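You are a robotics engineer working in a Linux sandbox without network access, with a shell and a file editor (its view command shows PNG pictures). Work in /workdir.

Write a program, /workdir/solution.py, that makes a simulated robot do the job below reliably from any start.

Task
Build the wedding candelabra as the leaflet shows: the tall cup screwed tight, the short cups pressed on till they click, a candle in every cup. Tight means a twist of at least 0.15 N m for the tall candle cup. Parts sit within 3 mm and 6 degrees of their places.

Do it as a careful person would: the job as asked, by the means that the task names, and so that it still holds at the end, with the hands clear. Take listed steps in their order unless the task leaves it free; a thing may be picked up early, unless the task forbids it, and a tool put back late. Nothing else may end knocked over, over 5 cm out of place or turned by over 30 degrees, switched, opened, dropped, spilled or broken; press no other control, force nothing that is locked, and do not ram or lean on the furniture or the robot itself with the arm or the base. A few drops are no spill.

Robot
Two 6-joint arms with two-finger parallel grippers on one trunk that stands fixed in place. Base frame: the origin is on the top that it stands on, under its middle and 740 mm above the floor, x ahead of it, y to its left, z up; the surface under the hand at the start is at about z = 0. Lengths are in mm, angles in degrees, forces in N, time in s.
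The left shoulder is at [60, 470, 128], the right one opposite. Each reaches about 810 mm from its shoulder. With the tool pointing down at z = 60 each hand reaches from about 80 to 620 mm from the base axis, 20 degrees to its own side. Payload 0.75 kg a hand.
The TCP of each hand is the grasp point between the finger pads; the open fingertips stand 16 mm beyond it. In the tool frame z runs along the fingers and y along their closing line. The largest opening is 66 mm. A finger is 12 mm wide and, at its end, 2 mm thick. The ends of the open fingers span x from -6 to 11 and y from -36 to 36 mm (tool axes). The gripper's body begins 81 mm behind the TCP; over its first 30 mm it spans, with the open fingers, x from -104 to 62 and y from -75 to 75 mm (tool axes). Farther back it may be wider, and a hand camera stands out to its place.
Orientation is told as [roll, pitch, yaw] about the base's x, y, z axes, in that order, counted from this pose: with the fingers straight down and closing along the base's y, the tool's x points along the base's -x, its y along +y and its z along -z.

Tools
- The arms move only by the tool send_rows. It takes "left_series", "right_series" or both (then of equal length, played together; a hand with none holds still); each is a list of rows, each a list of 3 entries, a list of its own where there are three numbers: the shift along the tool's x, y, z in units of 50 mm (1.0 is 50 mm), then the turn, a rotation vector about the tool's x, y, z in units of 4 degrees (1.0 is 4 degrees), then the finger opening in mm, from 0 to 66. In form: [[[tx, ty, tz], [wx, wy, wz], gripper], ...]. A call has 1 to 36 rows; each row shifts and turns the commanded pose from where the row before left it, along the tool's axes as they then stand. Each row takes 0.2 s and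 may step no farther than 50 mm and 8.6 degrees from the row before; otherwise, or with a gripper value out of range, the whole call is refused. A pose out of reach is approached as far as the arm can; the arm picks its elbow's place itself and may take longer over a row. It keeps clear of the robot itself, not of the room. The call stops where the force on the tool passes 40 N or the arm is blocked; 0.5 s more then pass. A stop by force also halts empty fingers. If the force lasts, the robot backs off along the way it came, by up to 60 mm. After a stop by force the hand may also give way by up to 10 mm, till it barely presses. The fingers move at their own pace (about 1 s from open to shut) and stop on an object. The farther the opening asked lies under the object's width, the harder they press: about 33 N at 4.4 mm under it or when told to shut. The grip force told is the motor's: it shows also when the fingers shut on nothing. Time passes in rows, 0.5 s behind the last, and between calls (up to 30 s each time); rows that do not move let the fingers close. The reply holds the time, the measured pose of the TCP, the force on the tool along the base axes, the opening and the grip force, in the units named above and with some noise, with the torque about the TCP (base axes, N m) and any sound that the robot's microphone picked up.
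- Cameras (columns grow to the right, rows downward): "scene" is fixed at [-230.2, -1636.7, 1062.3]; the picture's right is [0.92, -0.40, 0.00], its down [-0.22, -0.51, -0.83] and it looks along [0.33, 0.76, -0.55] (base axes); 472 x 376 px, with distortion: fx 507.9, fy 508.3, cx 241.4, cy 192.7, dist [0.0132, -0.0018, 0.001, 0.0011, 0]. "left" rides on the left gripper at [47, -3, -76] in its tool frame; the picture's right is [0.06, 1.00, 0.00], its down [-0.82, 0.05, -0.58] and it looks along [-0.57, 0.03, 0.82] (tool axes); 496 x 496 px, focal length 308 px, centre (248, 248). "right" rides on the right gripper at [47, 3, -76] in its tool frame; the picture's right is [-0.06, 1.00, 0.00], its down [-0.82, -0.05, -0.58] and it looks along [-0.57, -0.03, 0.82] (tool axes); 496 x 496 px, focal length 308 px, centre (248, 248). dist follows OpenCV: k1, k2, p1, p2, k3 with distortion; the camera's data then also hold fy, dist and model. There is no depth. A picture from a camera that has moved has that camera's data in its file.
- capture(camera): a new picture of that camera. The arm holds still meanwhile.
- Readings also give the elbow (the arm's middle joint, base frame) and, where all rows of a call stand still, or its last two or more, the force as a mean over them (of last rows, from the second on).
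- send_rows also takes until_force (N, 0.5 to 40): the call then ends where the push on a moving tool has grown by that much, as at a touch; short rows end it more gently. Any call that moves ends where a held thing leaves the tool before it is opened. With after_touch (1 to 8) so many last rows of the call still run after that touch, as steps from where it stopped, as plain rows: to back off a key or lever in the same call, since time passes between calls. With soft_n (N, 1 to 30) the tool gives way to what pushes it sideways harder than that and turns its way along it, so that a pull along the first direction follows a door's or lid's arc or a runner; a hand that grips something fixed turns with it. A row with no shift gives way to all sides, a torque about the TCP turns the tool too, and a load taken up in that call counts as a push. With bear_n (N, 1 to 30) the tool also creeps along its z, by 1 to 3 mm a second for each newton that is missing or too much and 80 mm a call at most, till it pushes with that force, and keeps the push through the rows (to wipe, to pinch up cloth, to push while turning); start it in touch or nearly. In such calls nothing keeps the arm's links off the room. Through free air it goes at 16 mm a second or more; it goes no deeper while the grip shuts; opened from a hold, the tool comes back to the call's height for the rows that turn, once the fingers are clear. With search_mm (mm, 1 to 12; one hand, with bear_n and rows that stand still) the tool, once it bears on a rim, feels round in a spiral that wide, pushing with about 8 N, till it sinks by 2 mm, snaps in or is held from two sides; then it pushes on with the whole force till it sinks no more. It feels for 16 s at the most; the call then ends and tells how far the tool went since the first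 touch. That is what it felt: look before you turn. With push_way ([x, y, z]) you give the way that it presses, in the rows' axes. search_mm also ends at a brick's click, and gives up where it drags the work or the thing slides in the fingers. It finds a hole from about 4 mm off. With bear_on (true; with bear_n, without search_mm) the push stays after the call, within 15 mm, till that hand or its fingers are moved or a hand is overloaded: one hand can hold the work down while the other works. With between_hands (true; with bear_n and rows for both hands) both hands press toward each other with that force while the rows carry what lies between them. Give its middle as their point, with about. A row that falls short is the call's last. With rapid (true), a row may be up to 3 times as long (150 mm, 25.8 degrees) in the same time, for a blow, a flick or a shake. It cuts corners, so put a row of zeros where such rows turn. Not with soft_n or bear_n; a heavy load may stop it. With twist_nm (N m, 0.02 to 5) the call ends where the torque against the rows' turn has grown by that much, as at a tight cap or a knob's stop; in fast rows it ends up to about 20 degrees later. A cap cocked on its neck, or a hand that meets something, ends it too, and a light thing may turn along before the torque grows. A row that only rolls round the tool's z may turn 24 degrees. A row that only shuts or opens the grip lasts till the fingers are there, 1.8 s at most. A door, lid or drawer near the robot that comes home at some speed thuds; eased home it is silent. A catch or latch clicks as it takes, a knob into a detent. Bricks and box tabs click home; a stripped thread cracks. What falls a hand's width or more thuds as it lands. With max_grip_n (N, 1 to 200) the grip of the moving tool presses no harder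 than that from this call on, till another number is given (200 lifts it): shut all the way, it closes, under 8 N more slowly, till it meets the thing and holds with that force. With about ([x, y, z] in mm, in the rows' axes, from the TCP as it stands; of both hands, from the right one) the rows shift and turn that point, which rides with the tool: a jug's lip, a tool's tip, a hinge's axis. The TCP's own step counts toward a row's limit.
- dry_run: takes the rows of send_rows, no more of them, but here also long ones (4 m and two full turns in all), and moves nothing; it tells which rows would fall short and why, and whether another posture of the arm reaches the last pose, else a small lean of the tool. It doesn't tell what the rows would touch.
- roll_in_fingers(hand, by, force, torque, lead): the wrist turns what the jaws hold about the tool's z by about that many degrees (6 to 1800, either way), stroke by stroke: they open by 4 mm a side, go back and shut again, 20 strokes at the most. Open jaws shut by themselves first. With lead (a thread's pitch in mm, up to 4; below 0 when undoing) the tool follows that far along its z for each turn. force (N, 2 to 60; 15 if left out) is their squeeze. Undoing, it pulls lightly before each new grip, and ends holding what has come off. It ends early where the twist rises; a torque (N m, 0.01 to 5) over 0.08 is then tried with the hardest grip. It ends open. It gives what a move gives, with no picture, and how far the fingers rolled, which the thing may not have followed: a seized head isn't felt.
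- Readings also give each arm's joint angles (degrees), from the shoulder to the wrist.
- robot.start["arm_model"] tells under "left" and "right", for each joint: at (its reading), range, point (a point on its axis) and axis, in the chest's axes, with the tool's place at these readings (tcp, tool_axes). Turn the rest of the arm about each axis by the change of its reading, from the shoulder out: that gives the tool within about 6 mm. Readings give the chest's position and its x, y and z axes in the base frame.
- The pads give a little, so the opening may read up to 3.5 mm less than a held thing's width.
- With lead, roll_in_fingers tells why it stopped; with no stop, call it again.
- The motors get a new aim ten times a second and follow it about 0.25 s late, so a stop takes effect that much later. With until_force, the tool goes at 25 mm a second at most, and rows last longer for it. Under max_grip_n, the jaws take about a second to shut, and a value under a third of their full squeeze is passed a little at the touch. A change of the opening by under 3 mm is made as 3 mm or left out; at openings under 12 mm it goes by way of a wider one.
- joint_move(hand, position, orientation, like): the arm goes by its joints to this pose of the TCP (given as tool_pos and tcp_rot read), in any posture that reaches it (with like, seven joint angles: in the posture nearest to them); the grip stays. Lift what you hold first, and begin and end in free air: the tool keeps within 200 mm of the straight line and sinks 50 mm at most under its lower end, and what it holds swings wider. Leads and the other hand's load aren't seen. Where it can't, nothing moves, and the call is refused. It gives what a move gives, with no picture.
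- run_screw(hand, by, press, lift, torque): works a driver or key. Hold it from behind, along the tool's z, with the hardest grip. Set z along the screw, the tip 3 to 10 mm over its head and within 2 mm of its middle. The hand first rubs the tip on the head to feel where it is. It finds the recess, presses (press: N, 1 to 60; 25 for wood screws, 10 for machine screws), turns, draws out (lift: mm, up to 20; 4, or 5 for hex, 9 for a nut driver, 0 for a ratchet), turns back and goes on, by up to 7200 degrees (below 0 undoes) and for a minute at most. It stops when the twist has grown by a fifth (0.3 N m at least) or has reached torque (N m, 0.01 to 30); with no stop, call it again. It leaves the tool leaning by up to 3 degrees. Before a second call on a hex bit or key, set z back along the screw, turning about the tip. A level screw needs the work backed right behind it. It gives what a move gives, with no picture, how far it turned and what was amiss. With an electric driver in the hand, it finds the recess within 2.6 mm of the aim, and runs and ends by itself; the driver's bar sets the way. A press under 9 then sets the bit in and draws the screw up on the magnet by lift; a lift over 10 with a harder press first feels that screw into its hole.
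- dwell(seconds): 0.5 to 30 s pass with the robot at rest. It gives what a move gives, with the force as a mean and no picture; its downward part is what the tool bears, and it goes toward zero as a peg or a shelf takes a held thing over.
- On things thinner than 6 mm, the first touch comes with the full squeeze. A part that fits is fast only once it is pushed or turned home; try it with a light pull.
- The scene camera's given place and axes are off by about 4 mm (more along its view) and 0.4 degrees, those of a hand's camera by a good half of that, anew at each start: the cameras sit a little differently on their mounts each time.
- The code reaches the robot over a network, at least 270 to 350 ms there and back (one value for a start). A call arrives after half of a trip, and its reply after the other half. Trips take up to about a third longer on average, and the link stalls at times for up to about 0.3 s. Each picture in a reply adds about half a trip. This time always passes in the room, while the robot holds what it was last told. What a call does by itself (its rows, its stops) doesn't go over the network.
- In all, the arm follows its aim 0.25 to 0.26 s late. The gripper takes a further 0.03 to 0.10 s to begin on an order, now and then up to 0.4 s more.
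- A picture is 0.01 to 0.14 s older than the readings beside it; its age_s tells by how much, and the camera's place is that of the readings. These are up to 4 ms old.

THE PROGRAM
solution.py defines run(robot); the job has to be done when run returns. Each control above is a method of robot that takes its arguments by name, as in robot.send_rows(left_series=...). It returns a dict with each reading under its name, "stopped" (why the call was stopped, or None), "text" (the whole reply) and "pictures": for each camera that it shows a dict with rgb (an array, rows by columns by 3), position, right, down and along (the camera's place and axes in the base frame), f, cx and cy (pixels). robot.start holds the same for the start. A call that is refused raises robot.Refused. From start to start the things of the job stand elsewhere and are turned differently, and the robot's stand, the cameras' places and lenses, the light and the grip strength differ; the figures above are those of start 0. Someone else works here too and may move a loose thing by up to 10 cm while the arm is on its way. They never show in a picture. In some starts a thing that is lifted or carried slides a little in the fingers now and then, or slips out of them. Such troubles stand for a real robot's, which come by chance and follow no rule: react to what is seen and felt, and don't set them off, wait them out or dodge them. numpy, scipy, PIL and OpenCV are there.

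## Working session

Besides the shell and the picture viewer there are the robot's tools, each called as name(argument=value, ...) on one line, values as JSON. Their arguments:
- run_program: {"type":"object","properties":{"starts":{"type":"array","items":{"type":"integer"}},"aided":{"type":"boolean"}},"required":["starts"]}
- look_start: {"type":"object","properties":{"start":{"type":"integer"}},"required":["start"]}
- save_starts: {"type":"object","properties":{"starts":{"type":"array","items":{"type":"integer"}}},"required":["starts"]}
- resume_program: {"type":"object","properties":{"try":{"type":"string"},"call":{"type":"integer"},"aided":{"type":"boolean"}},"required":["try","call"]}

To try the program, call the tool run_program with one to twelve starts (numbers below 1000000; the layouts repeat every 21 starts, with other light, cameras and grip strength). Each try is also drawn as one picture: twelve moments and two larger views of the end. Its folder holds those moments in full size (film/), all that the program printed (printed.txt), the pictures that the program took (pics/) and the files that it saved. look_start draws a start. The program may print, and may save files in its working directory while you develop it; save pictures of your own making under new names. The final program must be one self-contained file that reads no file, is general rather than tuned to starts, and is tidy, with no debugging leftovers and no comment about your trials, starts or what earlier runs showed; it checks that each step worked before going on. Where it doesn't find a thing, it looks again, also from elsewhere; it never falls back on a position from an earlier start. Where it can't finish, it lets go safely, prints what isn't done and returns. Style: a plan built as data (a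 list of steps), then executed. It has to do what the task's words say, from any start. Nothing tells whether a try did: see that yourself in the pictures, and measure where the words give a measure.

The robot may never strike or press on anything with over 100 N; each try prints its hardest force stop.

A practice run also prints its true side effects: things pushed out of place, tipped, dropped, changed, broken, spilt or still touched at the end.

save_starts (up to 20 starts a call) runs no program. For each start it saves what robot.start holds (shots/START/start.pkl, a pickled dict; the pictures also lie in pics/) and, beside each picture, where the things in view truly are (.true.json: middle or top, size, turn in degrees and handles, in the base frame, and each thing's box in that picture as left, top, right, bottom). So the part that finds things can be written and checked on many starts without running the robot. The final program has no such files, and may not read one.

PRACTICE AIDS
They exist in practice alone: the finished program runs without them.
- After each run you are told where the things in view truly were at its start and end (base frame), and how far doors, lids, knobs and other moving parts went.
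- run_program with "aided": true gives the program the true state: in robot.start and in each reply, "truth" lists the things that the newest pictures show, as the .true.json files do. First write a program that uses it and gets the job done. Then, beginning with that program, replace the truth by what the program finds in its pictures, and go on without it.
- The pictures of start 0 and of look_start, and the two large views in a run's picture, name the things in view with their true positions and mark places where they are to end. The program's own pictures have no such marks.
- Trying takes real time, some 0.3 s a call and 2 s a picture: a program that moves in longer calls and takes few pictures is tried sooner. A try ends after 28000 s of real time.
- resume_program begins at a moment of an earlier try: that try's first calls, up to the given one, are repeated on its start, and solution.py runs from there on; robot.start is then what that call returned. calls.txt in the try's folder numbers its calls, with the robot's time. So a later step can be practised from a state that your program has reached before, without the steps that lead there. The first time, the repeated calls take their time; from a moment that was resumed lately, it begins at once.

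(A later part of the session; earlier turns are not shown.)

```bash
cd /workdir && cat src/40_arm.py src/70_grips.py
```

```text
# ---------------------------------------------------------------- the arms

OPEN = 66.0
ROW_GRAIN = np.array([0.1, 0.1, 0.1, 0.01, 0.01, 0.01])     # the robot rounds each row to this
WAIST, LIFT, ELBOW, WRIST, ROLL = 0, 1, 2, 4, 5
# how far each joint stays behind its command: under the arm's weight, and for friction
SAG, FRICTION = np.radians([0, -1.82, -0.69, 0, -4.0, 0]), np.radians([0.22, 0.78, 0.48, 0.21, 0.26, 0.23])


def weight_on(joints, push=0.0):
    """The torque (kg m) that the arm's weight puts on each joint, while the tool pushes down on something."""
    _, shoulder, elbow, _, wrist, _ = np.moveaxis(joints, -1, 0)
    borne = push / 9810
    hand = (0.09 - borne * HAND) * np.sin(shoulder + elbow + wrist)
    forearm = (0.42 - borne * FOREARM) * np.sin(shoulder + elbow) + hand
    upper_arm = (0.13 - borne * ELBOW_OFFSET) * np.cos(shoulder) + (0.66 - borne * UPPER_ARM) * np.sin(shoulder) + forearm
    return np.stack([0 * hand, upper_arm, forearm, 0 * hand, hand, 0 * hand], -1)


class Arm:
    """One arm. All poses given to it and taken from it are true ones, corrected by its calibration."""

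    # joint offsets, shift and lean of the foot, shift and turn of the camera, give of shoulder, elbow and wrist
    ERROR_SPREAD = np.array([2.0] * 6 + [4, 4, 4, 0.3, 0.3] + [2, 2, 3, 0.25, 0.25, 0.25] + [0.5, 0.5, 1.0])

    def __init__(self, robot, side):
        self.robot, self.side, self.reply = robot, side, robot.start
        self.errors = np.zeros(len(self.ERROR_SPREAD))
        self.opening, self.held, self.clicked, self.failed = OPEN, None, False, []
        self.camera_bias = shift(*((self.reading @ mount_of(side))[:3, 3] - robot.start["pictures"][side]["position"]))
        self.goal, self.aim, self.command = self.pose, self.joints, self.reading
        self.heading, self.lag = np.zeros(6), np.zeros(6)

    # ---- where it is

    @property
    def reading(self):
        roll, pitch, yaw = self.reply[self.side + "_tcp_rot"]
        axes = turn("z", yaw) @ turn("y", pitch) @ turn("x", roll) @ tool_axes(0)
        return shift(*self.reply[self.side + "_tool_pos"]) @ axes

    @property
    def gap(self):
        return self.reply[self.side + "_finger_gap"]

    @property
    def joints(self):
        return inverse(self.side, self.reading)

    @property
    def pose(self):
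        return self.true_pose(self.joints)

    @property
    def mount(self):
        return shift(*self.errors[11:14]) @ mount_of(self.side) @ twist(np.r_[MIDDLE, self.errors[14:17]])

    @property
    def support(self):
        """The upward force on the tool, from the shoulder's torque; it includes that joint's friction."""
        lever = (self.reading[:3, 3] - SHOULDER[self.side]) / 1000
        torque = np.cross(lever, self.reply[self.side + "_contact_force"]) + self.reply[self.side + "_moment"]
        return (torque[0] * lever[1] - torque[1] * lever[0]) / (lever[:2] @ lever[:2])

    @property
    def twisting(self):
        """The torque with which the tool turns clockwise, seen from above; it includes the last joint's friction."""
        return self.reply[self.side + "_moment"][2]

    def deflection(self, joints):
        """How far the joints truly are from their readings, in radians."""
        return np.radians(self.errors[:6] + weight_on(joints) * np.insert(self.errors[17:], [0, 2, 3], 0))

    def foot(self):
        shoulder = shift(*SHOULDER[self.side])
        return shoulder @ twist(np.r_[self.errors[6:11], 0]) @ inv(shoulder)

    def true_pose(self, joints):
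        return self.foot() @ forward(self.side, joints + self.deflection(joints))

    def joints_for(self, pose):
        """The joint readings at which the tool truly has this pose."""
        true = inverse(self.side, inv(self.foot()) @ pose)
        return true - self.deflection(true - self.deflection(true))

    def reaches(self, poses):
        joints = self.joints_for(poses)
        return ((joints > JOINT_MIN) & (joints < JOINT_MAX)).all(-1)

    def clears_foot(self, poses):
        """Whether the hand stays off the arm's own foot; unturned and leaning away it can come nearest."""
        joints = self.joints_for(poses)
        poses = forward(self.side, joints)
        tilt, spin = -np.degrees(np.arcsin(poses[..., 2, 0])), np.degrees(joints[..., ROLL])
        nearest = np.minimum(np.interp(tilt, (-25, -15, 0, 14), (129, 127, 141, 194)) + 0.9 * abs(spin), 188 + abs(tilt))
        return (poses[..., 2, 3] > 110) | (norm(poses[..., :2, 3] - SHOULDER[self.side][:2]) > nearest)

    def miss(self, point=MIDDLE):
        """How far a point that rides with the tool is from where the goal would have it."""
        return apply(self.pose, point) - apply(self.goal, point)

    def grips(self, shape):
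        return -6 < self.gap - shape.width < 3.5

    def look(self):
        return View(self, self.robot.capture(camera=self.side)["pictures"][self.side])

    # ---- moving it

    def call(self, control, **arguments):
        try:
            self.reply = getattr(self.robot, control)(**arguments)
        except self.robot.Refused as refusal:
            self.command = self.reading
            raise Trouble(f"the robot refuses: {refusal}") from refusal
        self.clicked |= any(sound in self.reply["text"] for sound in ("snap", "click"))
        return self.reply["text"]

    def anchor(self):
        """Makes the commanded pose known again, and such that the arm stays where it is."""
        self.goal, self.aim, self.heading, self.lag = self.pose, self.joints, np.zeros(6), np.zeros(6)
        self.command = forward(self.side, self.aim + SAG * weight_on(self.aim))
        angles = Rotation.from_matrix((self.command @ tool_axes(0))[:3, :3]).as_euler("xyz", degrees=True)
        self.call("joint_move", hand=self.side, position=self.command[:3, 3].tolist(), orientation=angles.tolist(),
                  like=self.reply[self.side + "_joint angles"])

    def send(self, commands, **options):
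        """Plays commanded poses, in as many rows as they need."""
        rows = []
        for command in commands:
            step = untwist(inv(self.command) @ command)
            for left in range(int(max(norm(step[:3]) / 48, norm(step[3:]) / 8.4)) + 1, 0, -1):
                rows.append(np.round(untwist(inv(self.command) @ command) / left / ROW_GRAIN) * ROW_GRAIN)
                self.command = self.command @ twist(rows[-1])
        rows = [[(row[:3] / 50).tolist(), (row[3:] / 4).tolist(), self.opening] for row in rows]
        for first in range(0, len(rows), 36):
            text = self.call("send_rows", **{self.side + "_series": rows[first:first + 36]}, **options)
            short = self.reply["stopped"] or ("out of reach" if "out of reach" in text else None)
            if short:
                self.anchor()
                if "twist_nm" in options and "torque grew" in short:
                    return
                raise Trouble(f"the {self.side} arm stopped short: {short}")

    def drive(self, aims, push=0.0, **options):
        """Takes the joints through the aims, leading each by its sag and, the way it turns, by its friction."""
        commands = []
        for aim in aims:
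            turning = abs(aim - self.aim) > 0.0008
            self.heading = np.where(turning, np.sign(aim - self.aim), self.heading)
            self.aim = np.where(turning, aim, self.aim)
            commands.append(aim + SAG * weight_on(aim, push) + FRICTION * self.heading + self.lag)
        self.send(forward(self.side, np.array(commands)), **options)

    def follow(self, poses):
        self.goal = poses[-1]
        self.drive(self.joints_for(np.array(poses)))

    def learn(self, gain=0.5, joints=(LIFT, ELBOW, WRIST)):
        """Adds a share of the joints' present miss to their lead."""
        self.lag = (self.lag + gain * (self.aim - self.joints) * np.isin(range(6), joints)).clip(-0.03, 0.03)

    def slope(self, joint, point):
        """How a point that rides with the tool moves for a radian of one joint."""
        return (apply(self.true_pose(self.joints + 1e-4 * np.eye(6)[joint]), point) - apply(self.pose, point)) / 1e-4

    def turn_only(self, turns, kept=()):
        """Turns some joints, {joint: radians}, from where they are. The others stay stuck, the kept ones at their aims."""
        self.aim, self.heading = np.where(np.isin(range(6), kept), self.aim, self.joints), np.zeros(6)
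        self.drive([self.aim + [turns.get(joint, 0.0) for joint in range(6)]])

    def roll_to(self, degrees, **options):
        """Turns the last joint alone."""
        aims = np.tile(self.aim, (int(abs(degrees - np.degrees(self.aim[ROLL])) / 8.2) + 1, 1))
        aims[:, ROLL] = np.linspace(self.aim[ROLL], np.radians(degrees), len(aims) + 1)[1:]
        self.goal = self.true_pose(aims[-1])
        self.drive(aims, **options)

    def align(self, point, target, tolerance, tries=8):
        """Brings a point that rides with the tool over a target, by the waist and the wrist alone."""
        for attempt in range(tries):
            slopes = np.array([self.slope(joint, point)[:2] for joint in (WAIST, WRIST)])
            turns = np.linalg.solve(slopes.T, target - apply(self.pose, point)[:2])
            turns = {joint: np.clip(angle, -0.03, 0.03) for joint, angle, slope in zip((WAIST, WRIST), turns, slopes)
                     if abs(angle) * norm(slope) > tolerance}
            if not turns:
                return
            self.turn_only(turns, (LIFT, ELBOW) if attempt else ())
            self.learn(0.5, list(turns))

    def set_fingers(self, opening, force=None):
        self.opening = float(np.clip(opening, 0, OPEN))
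        self.send([self.command], **({"max_grip_n": force} if force else {}))
# ---------------------------------------------------------------- choosing grips

PAD = 3.5       # the middle of the finger pads lies this far along the tool's x
FIRM = 40
SQUEEZE = {RING: 25, COLUMN: FIRM, CROSSPIECE: FIRM, TALL_CUP: FIRM, DISH: 20, SHORT_CUP: FIRM, CANDLE: 20}
# the tilts at which a part can be held, the best one first
TILTS = {RING: (15, 0, 30), COLUMN: (15, 0, 30, 45), CROSSPIECE: (10, 0, 20), TALL_CUP: (0, 15, 30, 45),
         DISH: (15, 0, 30, 42), SHORT_CUP: (10, 0, 20, 30, 45), CANDLE: (30, 15, 22, 38, 45)}
BACKWARD = (-15, -25)       # further tilts, to fetch a part from beside an arm's foot
# tilts from the axis of a part that lies: to set it on its foot, and to lay it elsewhere
RIGHTING = (45, 52, 60, -45, -52)
ACROSS = tuple(sign * tilt for sign in (1, -1) for tilt in range(50, 131, 16))


@dataclass
class Move:
    """How one arm takes a thing and sets it down."""
    thing: Thing
    arm: Arm
    grip: np.ndarray        # the tool's pose in the thing's frame
    spin: np.ndarray        # the turn about its own axis after which the grip applies to it as it lies
    place: np.ndarray
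    cost: float


def opening_for(shape):
    return shape.width + 12


def release_for(shape):
    return shape.width + (5 if shape is RING else 9)


def lift_for(shape):
    return 50 if shape is CANDLE else 40


def hover_for(shape):
    """How far over its grip the hand is well clear of a part."""
    return shape.height - shape.grip_height + 35


def grips_on(thing, tilts):
    """Tool poses in the part's frame, each with a cost."""
    def grip(hold, tilt):
        return hold @ shift(z=shape.grip_height) @ tool_axes(0, tilt) @ shift(0 if shape is TALL_CUP else -PAD)

    def off_table(tilt):
        """How far the fingers have to stay back from a part that lies."""
        angle = np.radians(tilt)
        return 16 - (shape.width / 2 - 1.5 - 8 * abs(np.cos(angle))) / abs(np.sin(angle))

    shape = thing.shape
    if thing.lies:
        hold = shift(z=-18 * (shape is CANDLE))
        return [(grip(hold, tilt) @ shift(z=-off_table(tilt)), 0) for tilt in tilts]
    if shape is RING:
        holds = [turn("z", rose) @ shift(ROSES[0, 0]) @ turn("z", yaw) for rose in (0, 45) for yaw in (90, 270)]
    else:
        holds = [turn("z", 45 * (shape is CROSSPIECE))]
    return [(grip(hold, tilt), ((tilt - tilts[0]) / 22) ** 2) for hold in holds for tilt in tilts]


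def spins_of(shape):
    return turn("z", np.arange(0, 360, shape.period or 10.0))


def hardship(bench, arm, poses, lift, gap, things, bulk=()):
    """What it costs to work in each of these tool poses and to rise from it; endless where that can't be done."""
    costs = np.full(len(poses), np.inf)
    level = abs(poses[:, 2, 1]) < 0.15
    possible = level & arm.reaches(poses) & arm.reaches(shift(z=lift) @ poses) & arm.clears_foot(poses)
    if possible.any():
        poses = poses[possible]
        room = bench.room(arm, poses, gap, things, bulk=bulk)
        _, _, elbow, roll, wrist, spin = np.degrees(arm.joints_for(shift(z=lift) @ poses)).T
        strain = ((roll / 50) ** 2 + (spin / 70) ** 2 + (np.maximum(54 - elbow, 0) / 8) ** 2
                  + (np.maximum(28 - wrist, 0) / 10) ** 2)
        for failed in arm.failed:
            strain += 6 * (norm((poses - failed)[:, :3] @ (50, 50, 50, 1)) < 25)
        costs[possible] = np.where((room > 1.5) & (abs(spin) < 115), strain + (np.maximum(15 - room, 0) / 5) ** 2, np.inf)
    return costs


def taking_costs(bench, arm, thing, grip, bulk):
    """What it costs to take a thing with this grip, for each of its spins."""
    shape = thing.shape
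    poses = thing.pose @ spins_of(shape) @ grip
    costs = hardship(bench, arm, poses, lift_for(shape), opening_for(shape), bench.standing(thing), bulk)
    return np.where(arm.reaches(shift(z=hover_for(shape)) @ poses), costs, np.inf)


def plan_move(bench, thing, place, entry, sides, tilts=None, bulk=()):
    """The best way for one arm to bring the thing to a place, into which it sinks by entry; None if there is none.

    The thing must also be free to be taken from among the further bulk given.
    """
    shape, others, spins, moves = thing.shape, bench.standing(thing), spins_of(thing.shape), []
    for side, (grip, cost) in product(sides, grips_on(thing, tilts or TILTS[shape])):
        arm = bench.arms[side]
        taking = taking_costs(bench, arm, thing, grip, bulk)
        if taking.min() < np.inf:
            setting = hardship(bench, arm, place @ spins @ grip, entry + 25, release_for(shape),
                               bench.beside(place, thing), bulk)
            moves += [Move(thing, arm, grip, spins[i], place @ spins[j], cost + taking[i] + setting[j] + (side == "left"))
                      for i in np.argsort(taking)[:2] for j in np.argsort(setting)[:2]]
    for move in sorted(moves, key=lambda move: move.cost)[:8]:
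        start = shift(z=lift_for(shape)) @ thing.pose @ move.spin @ move.grip
        goal = shift(z=entry + 20) @ move.place @ move.grip
        carried = Thing(shape, inv(move.grip))
        if move.cost < np.inf and bench.route(move.arm, start, goal, shape.width, others, carried, least=4):
            return move
    return None


def cheapest(moves):
    return min(filter(None, moves), key=lambda move: move.cost, default=None)


def plan_via(bench, thing, stops, tilts, onward):
    """The best move to one of the stops, counting the further move that onward() finds from there."""
    source, moves = thing.pose, []
    for stop in stops:
        first = plan_move(bench, thing, stop, 0, SHOULDER, tilts)
        thing.pose = stop
        second = first and onward()
        thing.pose = source
        if second:
            first.cost += second.cost
            moves.append(first)
    return cheapest(moves)


def plan_relay(bench, thing, place, entry, tilts=None, bulk=()):
    """The best way to bring the thing to a free spot, from which the right arm can take it on to its place."""
    far_left = thing.xy[1] > bench.plinth.xy[1] + 90
    spots = bench.free_spots(thing.shape, (210, -30) if far_left else (270, bench.plinth.xy[1] - 200), bulk)
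    return plan_via(bench, thing, spots, TILTS[thing.shape] + BACKWARD,
                    lambda: plan_move(bench, thing, place, entry, ["right"], tilts, bulk))


def plan_righting(bench, thing):
    """The best way to set a part that lies on its foot; failing that, to lay it so that this can be done."""
    def righting():
        return cheapest(plan_move(bench, thing, spot, 0, SHOULDER, RIGHTING) for spot in spots)

    spots = [spot for y in (-560, -200, 100) for spot in bench.free_spots(thing.shape, (280, y), most=4)]
    stops = [spot @ turn("z", yaw) @ thing.shape.on_side() for spot in spots[::2] for yaw in range(0, 360, 90)]
    return righting() or plan_via(bench, thing, stops, ACROSS, righting)


def easiest_turn(bench, arm, place, entry):
    """The place, turned about its axis to suit the way the arm holds the part; None if no turn will do."""
    shape = arm.held.shape
    places = place @ spins_of(shape)
    costs = hardship(bench, arm, places @ inv(arm.held.pose), entry + 15, release_for(shape), bench.beside(place))
    return places[costs.argmin()] if costs.min() < np.inf else None
```

```bash
cd /workdir && cat src/60_bench.py; cat dev/tail_dev.py dev/tail_all.py
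```

```text
# ---------------------------------------------------------------- what stands on the table

PARTS = {RING: 1, CROSSPIECE: 1, COLUMN: 1, TALL_CUP: 1, SHORT_CUP: 4, DISH: 4, CANDLE: 5}
ROBOT_BULK = [(*at[:2], radius, top) for at in SHOULDER.values() for radius, top in ((105, 22), (62, 160))]
ROBOT_BULK += [(0, 0, 52, 62), (0, 0, 38, 105), (0, 0, 32, 600)]
# azimuth and radius about the shoulder, and tilt: from there the cameras see the whole work place
STATIONS = {"right": [(-75, 250, -20), (-25, 250, -20), (25, 250, -20), (70, 250, -20), (75, 400, -5), (50, 420, -5),
                      (25, 420, -5), (0, 400, -5), (-30, 400, -5)],
            "left": [(-30, 300, -10), (-55, 300, -15), (-78, 300, -10), (-75, 440, -5), (-55, 440, -5), (-35, 440, -5)]}
PARKED = {"right": (-20, 300, 280, 0, 0, 0), "left": (10, 300, 280, 0, 0, 0)}
# yaw, tilt, distance and roll of views round a point
NEAR_ORBIT = [(0, 0, 290, 0), (45, 0, 300, 0), (80, 10, 290, 0), (40, 30, 350, 0), (0, 35, 390, 0), (-40, 30, 350, 0),
              (-80, 10, 290, 0), (-45, -10, 290, 0), (0, -20, 280, 0), (0, 5, 320, 20), (0, 5, 320, -20)]
OVERVIEW = [(20, 20, 300, 0), (-20, 20, 300, 0), (0, 35, 320, 0)]
FAR_ORBIT = [(0, 35, 430, 0), (20, 40, 470, 0), (-20, 40, 470, 0), (0, 48, 580, 0), (15, 45, 560, 0), (-15, 45, 560, 0)]


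def hand_balls(gap):
    """Balls (x, y, z, radius) in the tool frame that together fill the hand; the fingers' ends come first."""
    balls = []
    for z in (15, 8, 0, -10, -20, -32, -45, -58):
        radius = min(1 + (16 - z) / 4, 11)
        for x in np.linspace(-2 - 0.37 * (16 - z) + radius, 9 + 0.18 * (16 - z) - radius, 3):
            balls += [(x, sign * (gap / 2 + radius), z, radius) for sign in (-1, 1)]
    balls += [(x, y, -96, 15) for x in (-22, 0, 22) for y in range(-60, 61, 20)]
    balls += [(x, y, -96, 15) for x in (-45, -67, -89) for y in (-20, 0, 20)]
    balls += [(52, y, -84, 22) for y in (-10, 10)]
    return np.array(balls + [(0, 0, z, 42) for z in (-130, -165, -200)])


def looking_at(side, point, yaw, tilt, distance, roll):
    azimuth = polar(side, shift(*point))[0]
    return (shift(*point) @ tool_axes(azimuth + yaw, tilt) @ turn("x", roll)
            @ shift(0.23 * distance - 47, 0, 76 - 0.973 * distance))


class Clutter:
    """Whatever else stands about, as the distance to it from any point."""
    CELL, LOW, SIZE = 5.0, np.array([-250.0, -900.0, 0.0]), (210, 320, 80)

    def __init__(self, points, things):
        for x, y, radius, top in np.vstack([thing.bulk for thing in things] + [ROBOT_BULK]):
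            points = points[(norm(points[:, :2] - (x, y)) > radius + 14) | (points[:, 2] > top + 30)]
        cells = np.int32((points - self.LOW) / self.CELL)
        cells = cells[((cells >= (0, 0, 4)) & (cells < self.SIZE)).all(1)]
        filled = np.zeros(self.SIZE, bool)
        filled[tuple(cells.T)] = True
        labels, _ = ndimage.label(ndimage.binary_dilation(filled), np.ones((3, 3, 3)))
        filled &= (np.bincount(labels[filled], minlength=1) >= 35)[labels]
        self.points = self.LOW + (np.argwhere(filled) + 0.5) * self.CELL
        levels = np.arange(self.SIZE[2])
        filled = levels < ndimage.grey_closing((filled * (levels + 1)).max(2), 7)[..., None]
        filled[0, 0, 0] = True
        self.distances = np.float32(ndimage.distance_transform_edt(~filled) - 0.5) * self.CELL

    def distance(self, points):
        cells = np.int32((points - self.LOW) / self.CELL).clip(0, np.array(self.SIZE) - 1)
        return self.distances[tuple(np.moveaxis(cells, -1, 0))]


class Bench:
    """The arms, the things that they know of, and the ways between them."""

    def __init__(self, robot):
        self.arms = {side: Arm(robot, side) for side in SHOULDER}
        self.things, self.lost, self.mounted = [], [], {}
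        self.plinth = self.clutter = self.spots = None

    @property
    def holder(self):
        return next((arm for arm in self.arms.values() if arm.held), None)

    def built(self, shape):
        return next((thing for thing in self.things if thing.placed and thing.shape is shape), None)

    def missing(self, shape):
        return PARTS[shape] - sum(thing.shape is shape for thing in self.things)

    def seat(self, step):
        """Where a step's part belongs; once the crosspiece is on, that is reckoned from it."""
        cross = self.built(CROSSPIECE)
        return (squared(cross.pose, self.plinth.pose) if cross else self.plinth.pose) @ step.seat

    def lose(self, thing):
        self.things.remove(thing)
        self.lost.append(thing)
        self.mounted = {step: other for step, other in self.mounted.items() if other is not thing}

    def loose(self, shape):
        """The parts of a kind that stand ready on the table."""
        return [thing for thing in self.things if thing.shape is shape and not thing.placed and not thing.lies]

    def standing(self, *left_out):
        held = [arm.held for arm in self.arms.values()]
        return [thing for thing in self.things if thing not in held and thing not in left_out]

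    def beside(self, place, *left_out):
        """The standing things, except the round ones stacked right under a place."""
        return [thing for thing in self.standing(*left_out)
                if thing.shape.period or not thing.placed or norm(thing.xy - place[:2, 3]) > 12]

    # ---- room

    def room(self, arm, poses, gap, things, carried=None, bulk=()):
        """For each tool pose, how far the hand, the forearm and what is carried stay from everything."""
        balls = hand_balls(gap)
        if carried:
            points = apply(carried.pose, carried.shape.underside)
            balls = np.vstack([balls, np.c_[points, np.zeros(len(points))]])
        centres = np.einsum("nij,mj->nmi", poses[:, :3, :3], balls[:, :3]) + poses[:, None, :3, 3]
        waist, shoulder = np.degrees(inverse(arm.side, poses).T[:2])
        elbow = (turn("z", waist) @ turn("y", shoulder))[:, :3, :3] @ (ELBOW_OFFSET, 0, UPPER_ARM) + SHOULDER[arm.side]
        wrist = poses[:, :3, 3] - HAND * poses[:, :3, 2]
        forearm = wrist[:, None] + (elbow - wrist)[:, None] * np.array([0.15, 0.3, 0.45, 0.6])[:, None]
        centres, radii = np.hstack([centres, forearm]), np.r_[balls[:, 3], [32] * 4]
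        x, y, z = np.moveaxis(centres, -1, 0)
        room = z + 16 * (np.arange(len(radii)) < 24)
        if self.clutter:
            room = np.minimum(room, self.clutter.distance(centres))
        for u, v, radius, top in np.vstack([thing.bulk for thing in things] + [ROBOT_BULK] + list(bulk)):
            room = np.minimum(room, np.hypot(np.maximum(np.hypot(x - u, y - v) - radius, 0), np.maximum(z - top, 0)))
        return (room - radii).min(1)

    def free_spots(self, shape, wanted, bulk=(), most=10):
        """Bare places on the table for a part, the roomiest ones near the wanted point first."""
        taken = np.vstack([thing.bulk for thing in self.standing()] + [ROBOT_BULK] + list(bulk))
        room = np.minimum((norm(self.spots[:, None] - taken[:, :2]) - taken[:, 2]).min(1),
                          self.clutter.distance(np.c_[self.spots, np.full(len(self.spots), 10.0)]))
        room -= max(np.hypot(x, y) + radius for x, y, radius, _ in shape.bulk)
        merit = np.where(room > 5, np.minimum(room, 60) - 0.15 * norm(self.spots - wanted), -np.inf)
        for _ in range(most):
            if merit.max() > -np.inf:
                spot = self.spots[merit.argmax()]
                merit[norm(self.spots - spot) < 30] = -np.inf
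                yield shift(*spot)

    def route(self, arm, start, goal, gap, things, carried, least):
        """Corners (polar values) of a way with room to spare: up, in, round the shoulder, out and down."""
        def way_up(values, height, radius):
            """Straight up as far as the arm reaches, along the edge of its reach to the height, in to the radius."""
            upward = np.linspace(values, np.r_[values[:2], max(values[2], height), values[3:]], 40)
            inward = np.linspace(upward[-1], np.r_[values[0], 300, upward[-1, 2:]], 40)
            up = upward[max(np.argmin(np.r_[arm.reaches(from_polar(arm.side, upward)), False]) - 1, 0)]
            top = inward[arm.reaches(from_polar(arm.side, inward)).argmax()]
            return [up, top, np.r_[top[0], np.clip(top[1], 170, radius), top[2:]]]

        start, end = polar(arm.side, start), polar(arm.side, goal)
        best_room, best = least, None
        ways = sorted(product([0] + list(range(100, 401, 40)), (900, 480, 400, 320)),
                      key=lambda way: max(way[0], start[2], end[2]) + max(max(start[1], end[1]) - way[1], 0))
        for way in ways:
            corners = way_up(start, *way) + way_up(end, *way)[::-1]
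            poses = np.vstack([sweep(arm.side, a, b, 14) for a, b in zip(corners, corners[1:])])
            if (arm.reaches(poses) | (norm(poses[:, :3, 3] - goal[:3, 3]) < 1)).all():
                room = self.room(arm, poses, gap, things, carried).min()
                if room > best_room:
                    best_room, best = room, [start] + corners + [end]
                if room > 22:
                    break
        return best

    def travel(self, arm, goal):
        for other in self.arms.values():
            if other is not arm:
                self.park(other)
        self.go(arm, goal)

    def park(self, arm):
        parked = from_polar(arm.side, PARKED[arm.side])
        if norm(arm.goal[:3, 3] - parked[:3, 3]) > 150:
            self.go(arm, parked)

    def go(self, arm, goal):
        corners = self.route(arm, arm.goal, goal, max(arm.gap, arm.opening), self.standing(), arm.held, least=1)
        if corners is None:
            raise Trouble(f"the {arm.side} arm finds no clear way")
        legs = [sweep(arm.side, a, b, 26 if arm.held else 33, eased=True) for a, b in zip(corners, corners[1:])
                if norm(b - a) > 0.01]
        arm.lag = arm.lag / 2
        arm.follow(np.vstack(legs + [goal[None]]))

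    def views_from(self, arm, poses, most=None):
        views = []
        for pose in poses:
            if len(views) != most and arm.reaches(pose) and self.room(arm, pose[None], OPEN, self.standing())[0] > 30:
                self.travel(arm, pose)
                views.append(arm.look())
        return views

    # ---- finding things

    def pairs(self, arm, turned):
        """Two views side by side from each of the arm's stations."""
        stations = [from_polar(arm.side, (azimuth + turned, radius, 265, 0, tilt, 0))
                    for azimuth, radius, tilt in STATIONS[arm.side]]
        pairs = [self.views_from(arm, [station @ shift(y=-20), station @ shift(y=20)]) for station in stations]
        return [pair for pair in pairs if len(pair) == 2]

    def orbit(self, arm, point, views, lowest=200, most=None):
        poses = [looking_at(arm.side, point, *view) for view in views]
        return self.views_from(arm, [pose for pose in poses if pose[2, 3] > lowest], most)

    def survey(self, turned):
        """Calibrates the arms, and finds the plinth, the parts and what else is in the way."""
        right, left = self.arms["right"], self.arms["left"]
        for arm in (right, left):
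            arm.errors = np.zeros_like(arm.errors)
            arm.anchor()
        pairs = self.pairs(right, turned)
        found = [spot for view, _ in pairs for spot in Mosaic([view], TABLE_LOW, TABLE_HIGH).spot(SLAB, 1, least=0.45)]
        if not found:
            raise Trouble("the plinth is not to be seen")
        plinth = Thing(SLAB, squared(best_of(found)[0], np.eye(4)), placed=True)
        views = self.orbit(right, np.r_[plinth.xy, PLINTH_TOP], NEAR_ORBIT)
        left_pairs = self.pairs(left, turned)
        views += self.orbit(left, np.r_[plinth.xy, PLINTH_TOP], FAR_ORBIT)
        dishes = Mosaic([view for view, _ in left_pairs], (60, -100), (400, 260)).spot(DISH, 3, least=0.6)
        for pose, _ in sorted(dishes, key=lambda spot: norm(spot[0][:2, 3] - (200, 200)))[:1]:
            views += self.orbit(left, pose[:3, 3] + (0, 0, 35), NEAR_ORBIT, lowest=225)
        pairs += left_pairs
        views += [view for pair in pairs for view in pair]
        calibrate(views, plinth)
        for arm in self.arms.values():
            arm.goal = arm.true_pose(arm.aim)
        self.plinth, self.things = plinth, [plinth]
        mosaic = Mosaic(views, TABLE_LOW, TABLE_HIGH)
        self.add_parts(mosaic, fallen=False)
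        candles = np.array([candle.xy for candle in self.loose(CANDLE)])
        if len(candles) > 1:
            x, y = np.linalg.svd(candles - candles.mean(0))[2][0]
            self.things.append(Thing(RACK, shift(*candles.mean(0)) @ turn("z", np.degrees(np.arctan2(y, x)))))
        self.clutter = Clutter(np.vstack([stereo_points(*pair) for pair in pairs]), self.things)
        wood = ndimage.uniform_filter(mosaic.layer("wood", 0.0), 25)
        spots = mosaic.grid[::8, ::8][wood[::8, ::8] > 0.6]
        self.spots = spots[(abs(spots - (300, plinth.xy[1] / 2 - 100)) < (190, 330)).all(1)]
        self.search()

    def resight_stand(self):
        """Measures anew how the plinth stands, with all that is on it."""
        def move_to(pose):
            motion = pose @ inv(self.plinth.pose)
            for thing in self.things:
                if thing.placed:
                    thing.pose = motion @ thing.pose

        def refit(thing):
            return fit(thing.shape, thing.pose, views, (3, 3, 0, 0, 0, 3), self.standing(thing))

        known, marker = self.plinth.pose, self.built(RING) or self.plinth
        views = self.orbit(self.arms["right"], np.r_[self.plinth.xy, 80], OVERVIEW)
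        found = [refit(self.plinth)]
        for pose, _ in Mosaic(views, marker.xy - 220, marker.xy + 220).spot(marker.shape, 1, marker.pose[2, 3]):
            move_to(squared(pose, known))
            found.append(refit(self.plinth))
        pose, quality = best_of(found)
        move_to(pose if quality > 0.35 else known)
        cross = self.built(CROSSPIECE)
        if cross:
            pose, quality = refit(cross)
            cross.pose = pose if quality > 0.45 else cross.pose

    def search(self):
        """Looks for missing parts: round the places where they were last seen, then all over the table."""
        def look_round_at(xy):
            arm = self.arms["left" if xy[1] > 30 else "right"]
            views = self.orbit(arm, np.r_[xy, 10], NEAR_ORBIT[:9:2] + NEAR_ORBIT[1:9:2] + FAR_ORBIT, most=5)
            self.add_parts(Mosaic(views, xy - 190, xy + 190))

        known = list(self.things)
        while self.lost:
            look_round_at(self.lost.pop().xy)
        if any(map(self.missing, PARTS)):
            pairs = [pair for arm in self.arms.values() for pair in self.pairs(arm, turned=-10)]
            for thing in self.add_parts(Mosaic([view for pair in pairs for view in pair], TABLE_LOW, TABLE_HIGH))[:4]:
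                if self.missing(thing.shape):
                    look_round_at(thing.xy)
        self.clutter = Clutter(self.clutter.points, [thing for thing in self.things if thing not in known])

    def is_vacant(self, xy, radius, in_rack):
        """Whether no known thing takes up this place on the table. Only slim bulk is true to its thing."""
        taken = np.vstack([thing.bulk for thing in self.standing()
                           if thing.pose[2, 3] < 80 and not (in_rack and thing.shape is RACK)])
        return (norm(taken[:, :2] - xy) - taken[:, 2] > np.where(taken[:, 2] < 28, radius, -5)).all()

    def add_parts(self, mosaic, fallen=True):
        """Adds the missing parts that the views show; returns those that leave doubt, the likeliest first."""
        doubtful = []
        for shape in filter(self.missing, PARTS):
            found = [identify(shape, guess, lying, mosaic.views, self.standing())
                     for lying in {False, fallen and shape in SLENDER} for guess in mosaic.guesses(shape, lying)
                     if self.is_vacant(guess[:2, 3], 0, guess[2, 3] > 0)]
            for thing, quality in sorted(found, key=lambda result: -result[1]):
                radius, in_rack = (0, False) if thing.lies else (0.37 * shape.width, thing.pose[2, 3] > RACK_FLOOR / 2)
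                if thing.shape is shape and self.missing(shape) and self.is_vacant(thing.xy, radius, in_rack):
                    if quality > (0.45 if shape is RING else 0.6):
                        self.things.append(thing)
                    elif quality > 0.35:
                        doubtful.append((thing, quality))
        return [thing for thing, _ in sorted(doubtful, key=lambda result: -result[1])]
# ---- development harness
import pickle,time,os,traceback,base64,zlib
np.set_printoptions(suppress=True,precision=1,linewidth=220,floatmode='fixed')
class DEV: calls=0;raw=[];log=None;n=0;truth=None;quiet=True;views=[]
def say(*a):
    if DEV.log is None: DEV.log=open('log.txt','w')
    print(*a,file=DEV.log,flush=True)
class Spy:
    def __init__(s,robot): s._r=robot;s.start=robot.start;s.Refused=robot.Refused;DEV.truth=robot.start.get('truth')
    def __getattr__(s,name):
        def f(**k):
            r=getattr(s._r,name)(**k);DEV.calls+=1
            if r.get('truth'): DEV.truth=r['truth']
            return r
        return f
SKIP=('left_','right_','chest','clock','right joints allow','left joints allow');_call=Arm.call
def call(self,control,**k):
    t=_call(self,control,**k);r=self.reply;s=self.side
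    DEV.raw.append((DEV.calls,s,control,self.command.copy(),self.goal.copy(),{a[len(s)+1:]:b for a,b in r.items() if a.startswith(s)},r['clock'],self.held and self.held.shape.name,self.heading.copy()))
    extra={a:b for a,b in k.items() if 'series' not in a and control!='joint_move'};n=len(k.get(s+'_series',[]))
    odd=control not in('send_rows','joint_move') or r['stopped'] or any(not l.startswith(SKIP) for l in t.split('\n') if l.strip()) and control=='send_rows' 
    if not DEV.quiet or odd:
        pt=self.held.pose[:3,3] if self.held else MIDDLE;az=turn('z',-np.degrees(self.joints[0]))
        say(f'#{DEV.calls} {s[0]} n{n} at',apply(self.pose,pt),'miss',apply(az,self.miss(pt)),'F',apply(az,r[s+'_contact_force']),'S%.1f'%self.support,'gap',self.gap,('q6 %.1f cmd %.1f Mz %.2f'%(np.degrees(self.joints[5]),np.degrees(inverse(s,self.command)[5]),r[s+'_moment'][2]) if abs(r[s+'_moment'][2])>.2 or 'twist_nm' in k else ''),extra or '',('\n     '+' '.join(l for l in t.split('\n') if not l.startswith(SKIP))[:420]) if odd else '')
    return t
Arm.call=call
_identify,_sight_held=identify,sight_held
def identify(shape,guess,lying,views,others):
    quiet,DEV.quiet=DEV.quiet,True;t,q=_identify(shape,guess,lying,views,others);DEV.quiet=quiet
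    if not quiet and q>.35:
        say('   identify',shape.name,'lying' if lying else '','->',t.shape.name,'q%.2f'%q,t.xy,'lean %.0f'%lean_of(t.pose))
        if q>.5: fit(t.shape,t.pose,nearest_views(views,shape,guess),(0,)*6)
    return t,q
def sight_held(arm):
    quiet,DEV.quiet=DEV.quiet,True;before=arm.held.pose
    try: v=_sight_held(arm)
    finally: DEV.quiet=quiet
    if not quiet:
        d=untwist(arm.held.pose@inv(before))
        say(f'#{DEV.calls} held',arm.held.shape.name,'moved',d,'SLID' if norm(d[:3])>4 or norm(d[3:])>4 else '','q',' '.join('%.2f'%q for q in (DEV.qs[-14],DEV.qs[-1])))
    return v
DEV.qs=[]
_fit=fit
def fit(shape,pose,views,spread,others=(),pivot=np.eye(4)):
    p,q=_fit(shape,pose,views,spread,others,pivot);DEV.qs.append(q)
    if not DEV.quiet and views:
        DEV.n+=1;say(f'   fit{DEV.n} {shape.name} q{q:.2f} d',untwist(inv(pose@pivot)@p@pivot),'at',p[:3,3],f'lean {lean_of(p):.1f} yaw {yaw_of(p):.1f}')
        ims=[]
        for v in views[:3]:
            im=cv2.resize(v.image,None,fx=2,fy=2,interpolation=cv2.INTER_CUBIC)
            P,_=shape.edges(apply(inv(p),v.camera[:3,3]));u=v.project(apply(p,P))
            if not len(u): continue
            for (x,y),o in zip((u+.5)*2-.5,v.shows(u)):
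                if 0<=x<990 and 0<=y<990: im[int(y+.5),int(x+.5)]=(0,255,255) if o else (255,0,0)
            u=u.clip(0,495);h=int(np.clip(np.ptp(u,axis=0).max()*.6+15,50,248));x,y=np.int32(np.clip((u.min(0)+u.max(0))/2,h,496-h))*2
            ims.append(cv2.resize(im[y-2*h:y+2*h,x-2*h:x+2*h],(400,400),interpolation=cv2.INTER_AREA))
        if ims: cv2.imwrite(f'fit{DEV.n:03d}.jpg',np.hstack(ims)[...,::-1],[1,92])
        DEV.views.append((DEV.n,shape.name,pose,p,q,[(v.arm.side,v.joints,v.gap,getattr(v,'number',None)) for v in views],spread,pivot))
    return p,q
_look=Arm.look
def look(self):
    v=_look(self);v.number=DEV.calls
    if not DEV.quiet and DEV.truth:
        p=self.pose[:2,3];T=sorted(DEV.truth,key=lambda t:norm(np.array(t['centre'][:2])-p))[:3]
        say(f'#{DEV.calls} look',*[(t['name'][-10:],t['centre'],t['yaw'],t['tilt']) for t in T])
    return v
Arm.look=look
NAMES={s.name:s for s in(SLAB,RACK,*PARTS)}
def state_of(b,**more):
    return dict(calls=DEV.calls,arms={k:dict({n:getattr(a,n) for n in a.__dict__ if n not in('robot','reply','held','side')},held=a.held and b.things.index(a.held)) for k,a in b.arms.items()},
        things=[(t.shape.name,t.pose,t.placed) for t in b.things],P=np.float16(b.clutter.points),mounted={PLAN.index(s):b.things.index(t) for s,t in b.mounted.items()},spots=b.spots,**more)
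def save(b,name,**more):
    pickle.dump(state_of(b,**more),open(f'state_{name}.pkl','wb'));say(f'== state {name} at call {DEV.calls}')
def restore(robot,d):
    b=Bench.__new__(Bench);b.things=[Thing(NAMES[n],p,f) for n,p,f in d['things']];b.plinth=b.things[0];b.spots=d['spots'];b.arms={};b.lost=[]
    for k,v in d['arms'].items():
        a=b.arms[k]=Arm.__new__(Arm);a.clicked=False;a.failed=[];a.__dict__.update(v,robot=robot,side=k,reply=robot.start);a.held=v['held'] and b.things[v['held']]
    b.clutter=Clutter(np.float64(d['P']),[]);b.mounted={PLAN[i]:b.things[j] for i,j in d['mounted'].items()}
    DEV.calls=d['calls'];return b
def begin(robot):
    robot=Spy(robot)
    if 'STATE' in globals(): b=restore(robot,pickle.loads(zlib.decompress(base64.b64decode(STATE))))
    else:
        b=Bench(robot);t=time.process_time();look_round(b);say('survey',[sum(t.shape is s for t in b.things) for s in PARTS],'cpu %.0f'%(time.process_time()-t),'clock',b.arms['left'].reply['clock']);save(b,'survey')
    DEV.quiet=False;return b
def finish(): pickle.dump((DEV.raw,DEV.views),open('raw.pkl','wb'))
def wrap_fn(name,fmt):
    f=globals()[name]
    def g(*a,**k):
        say('>>',name,fmt(*a,**k) if fmt else '');return f(*a,**k)
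    g.__name__=name;globals()[name]=g
wrap_fn('take',lambda b,m:f"{m.thing.shape.name} {m.arm.side} {m.thing.pose[:3,3]} {polar(m.arm.side,m.thing.pose@m.spin@m.grip)} -> {polar(m.arm.side,m.place@m.grip)} cost {m.cost:.1f}")
wrap_fn('insert',lambda a,p,g,r:f"{a.held.shape.name} {p[:3,3]} held {untwist(a.held.pose@tool_axes(0))}")
wrap_fn('let_go',lambda a,p:f"{a.held.shape.name} at {p[:3,3]} off {(a.pose@a.held.pose)[:3,3]-p[:3,3]}")
for n in('set_down','back_off','press_home','sight_seat','screw_tight','confirm','put_aside'): wrap_fn(n,None)
for s in PLAN:
    if s.fasten: s.fasten=globals()[s.fasten.__name__]
_print=print
def print(*a,**k):
    if 'file' not in k: say('!!',*a)
    _print(*a,**k)
_carry,_run,_survey=carry_out,run,Bench.survey
def carry_out(b,step):
    i=PLAN.index(step)
    if step in b.mounted or i>=LAST: return
    say('STEP',i,step.name,'clock',max(a.reply['clock'] for a in b.arms.values()));_carry(b,step);save(b,str(i))
def run(robot):
    global Bench
    try:
        b=begin(robot);b.survey=lambda t:None;keep=Bench;Bench=lambda r:b
        _run(robot)
    except Exception as e: say(traceback.format_exc());_print('EXC',repr(e))
    finish()
LAST=99
```

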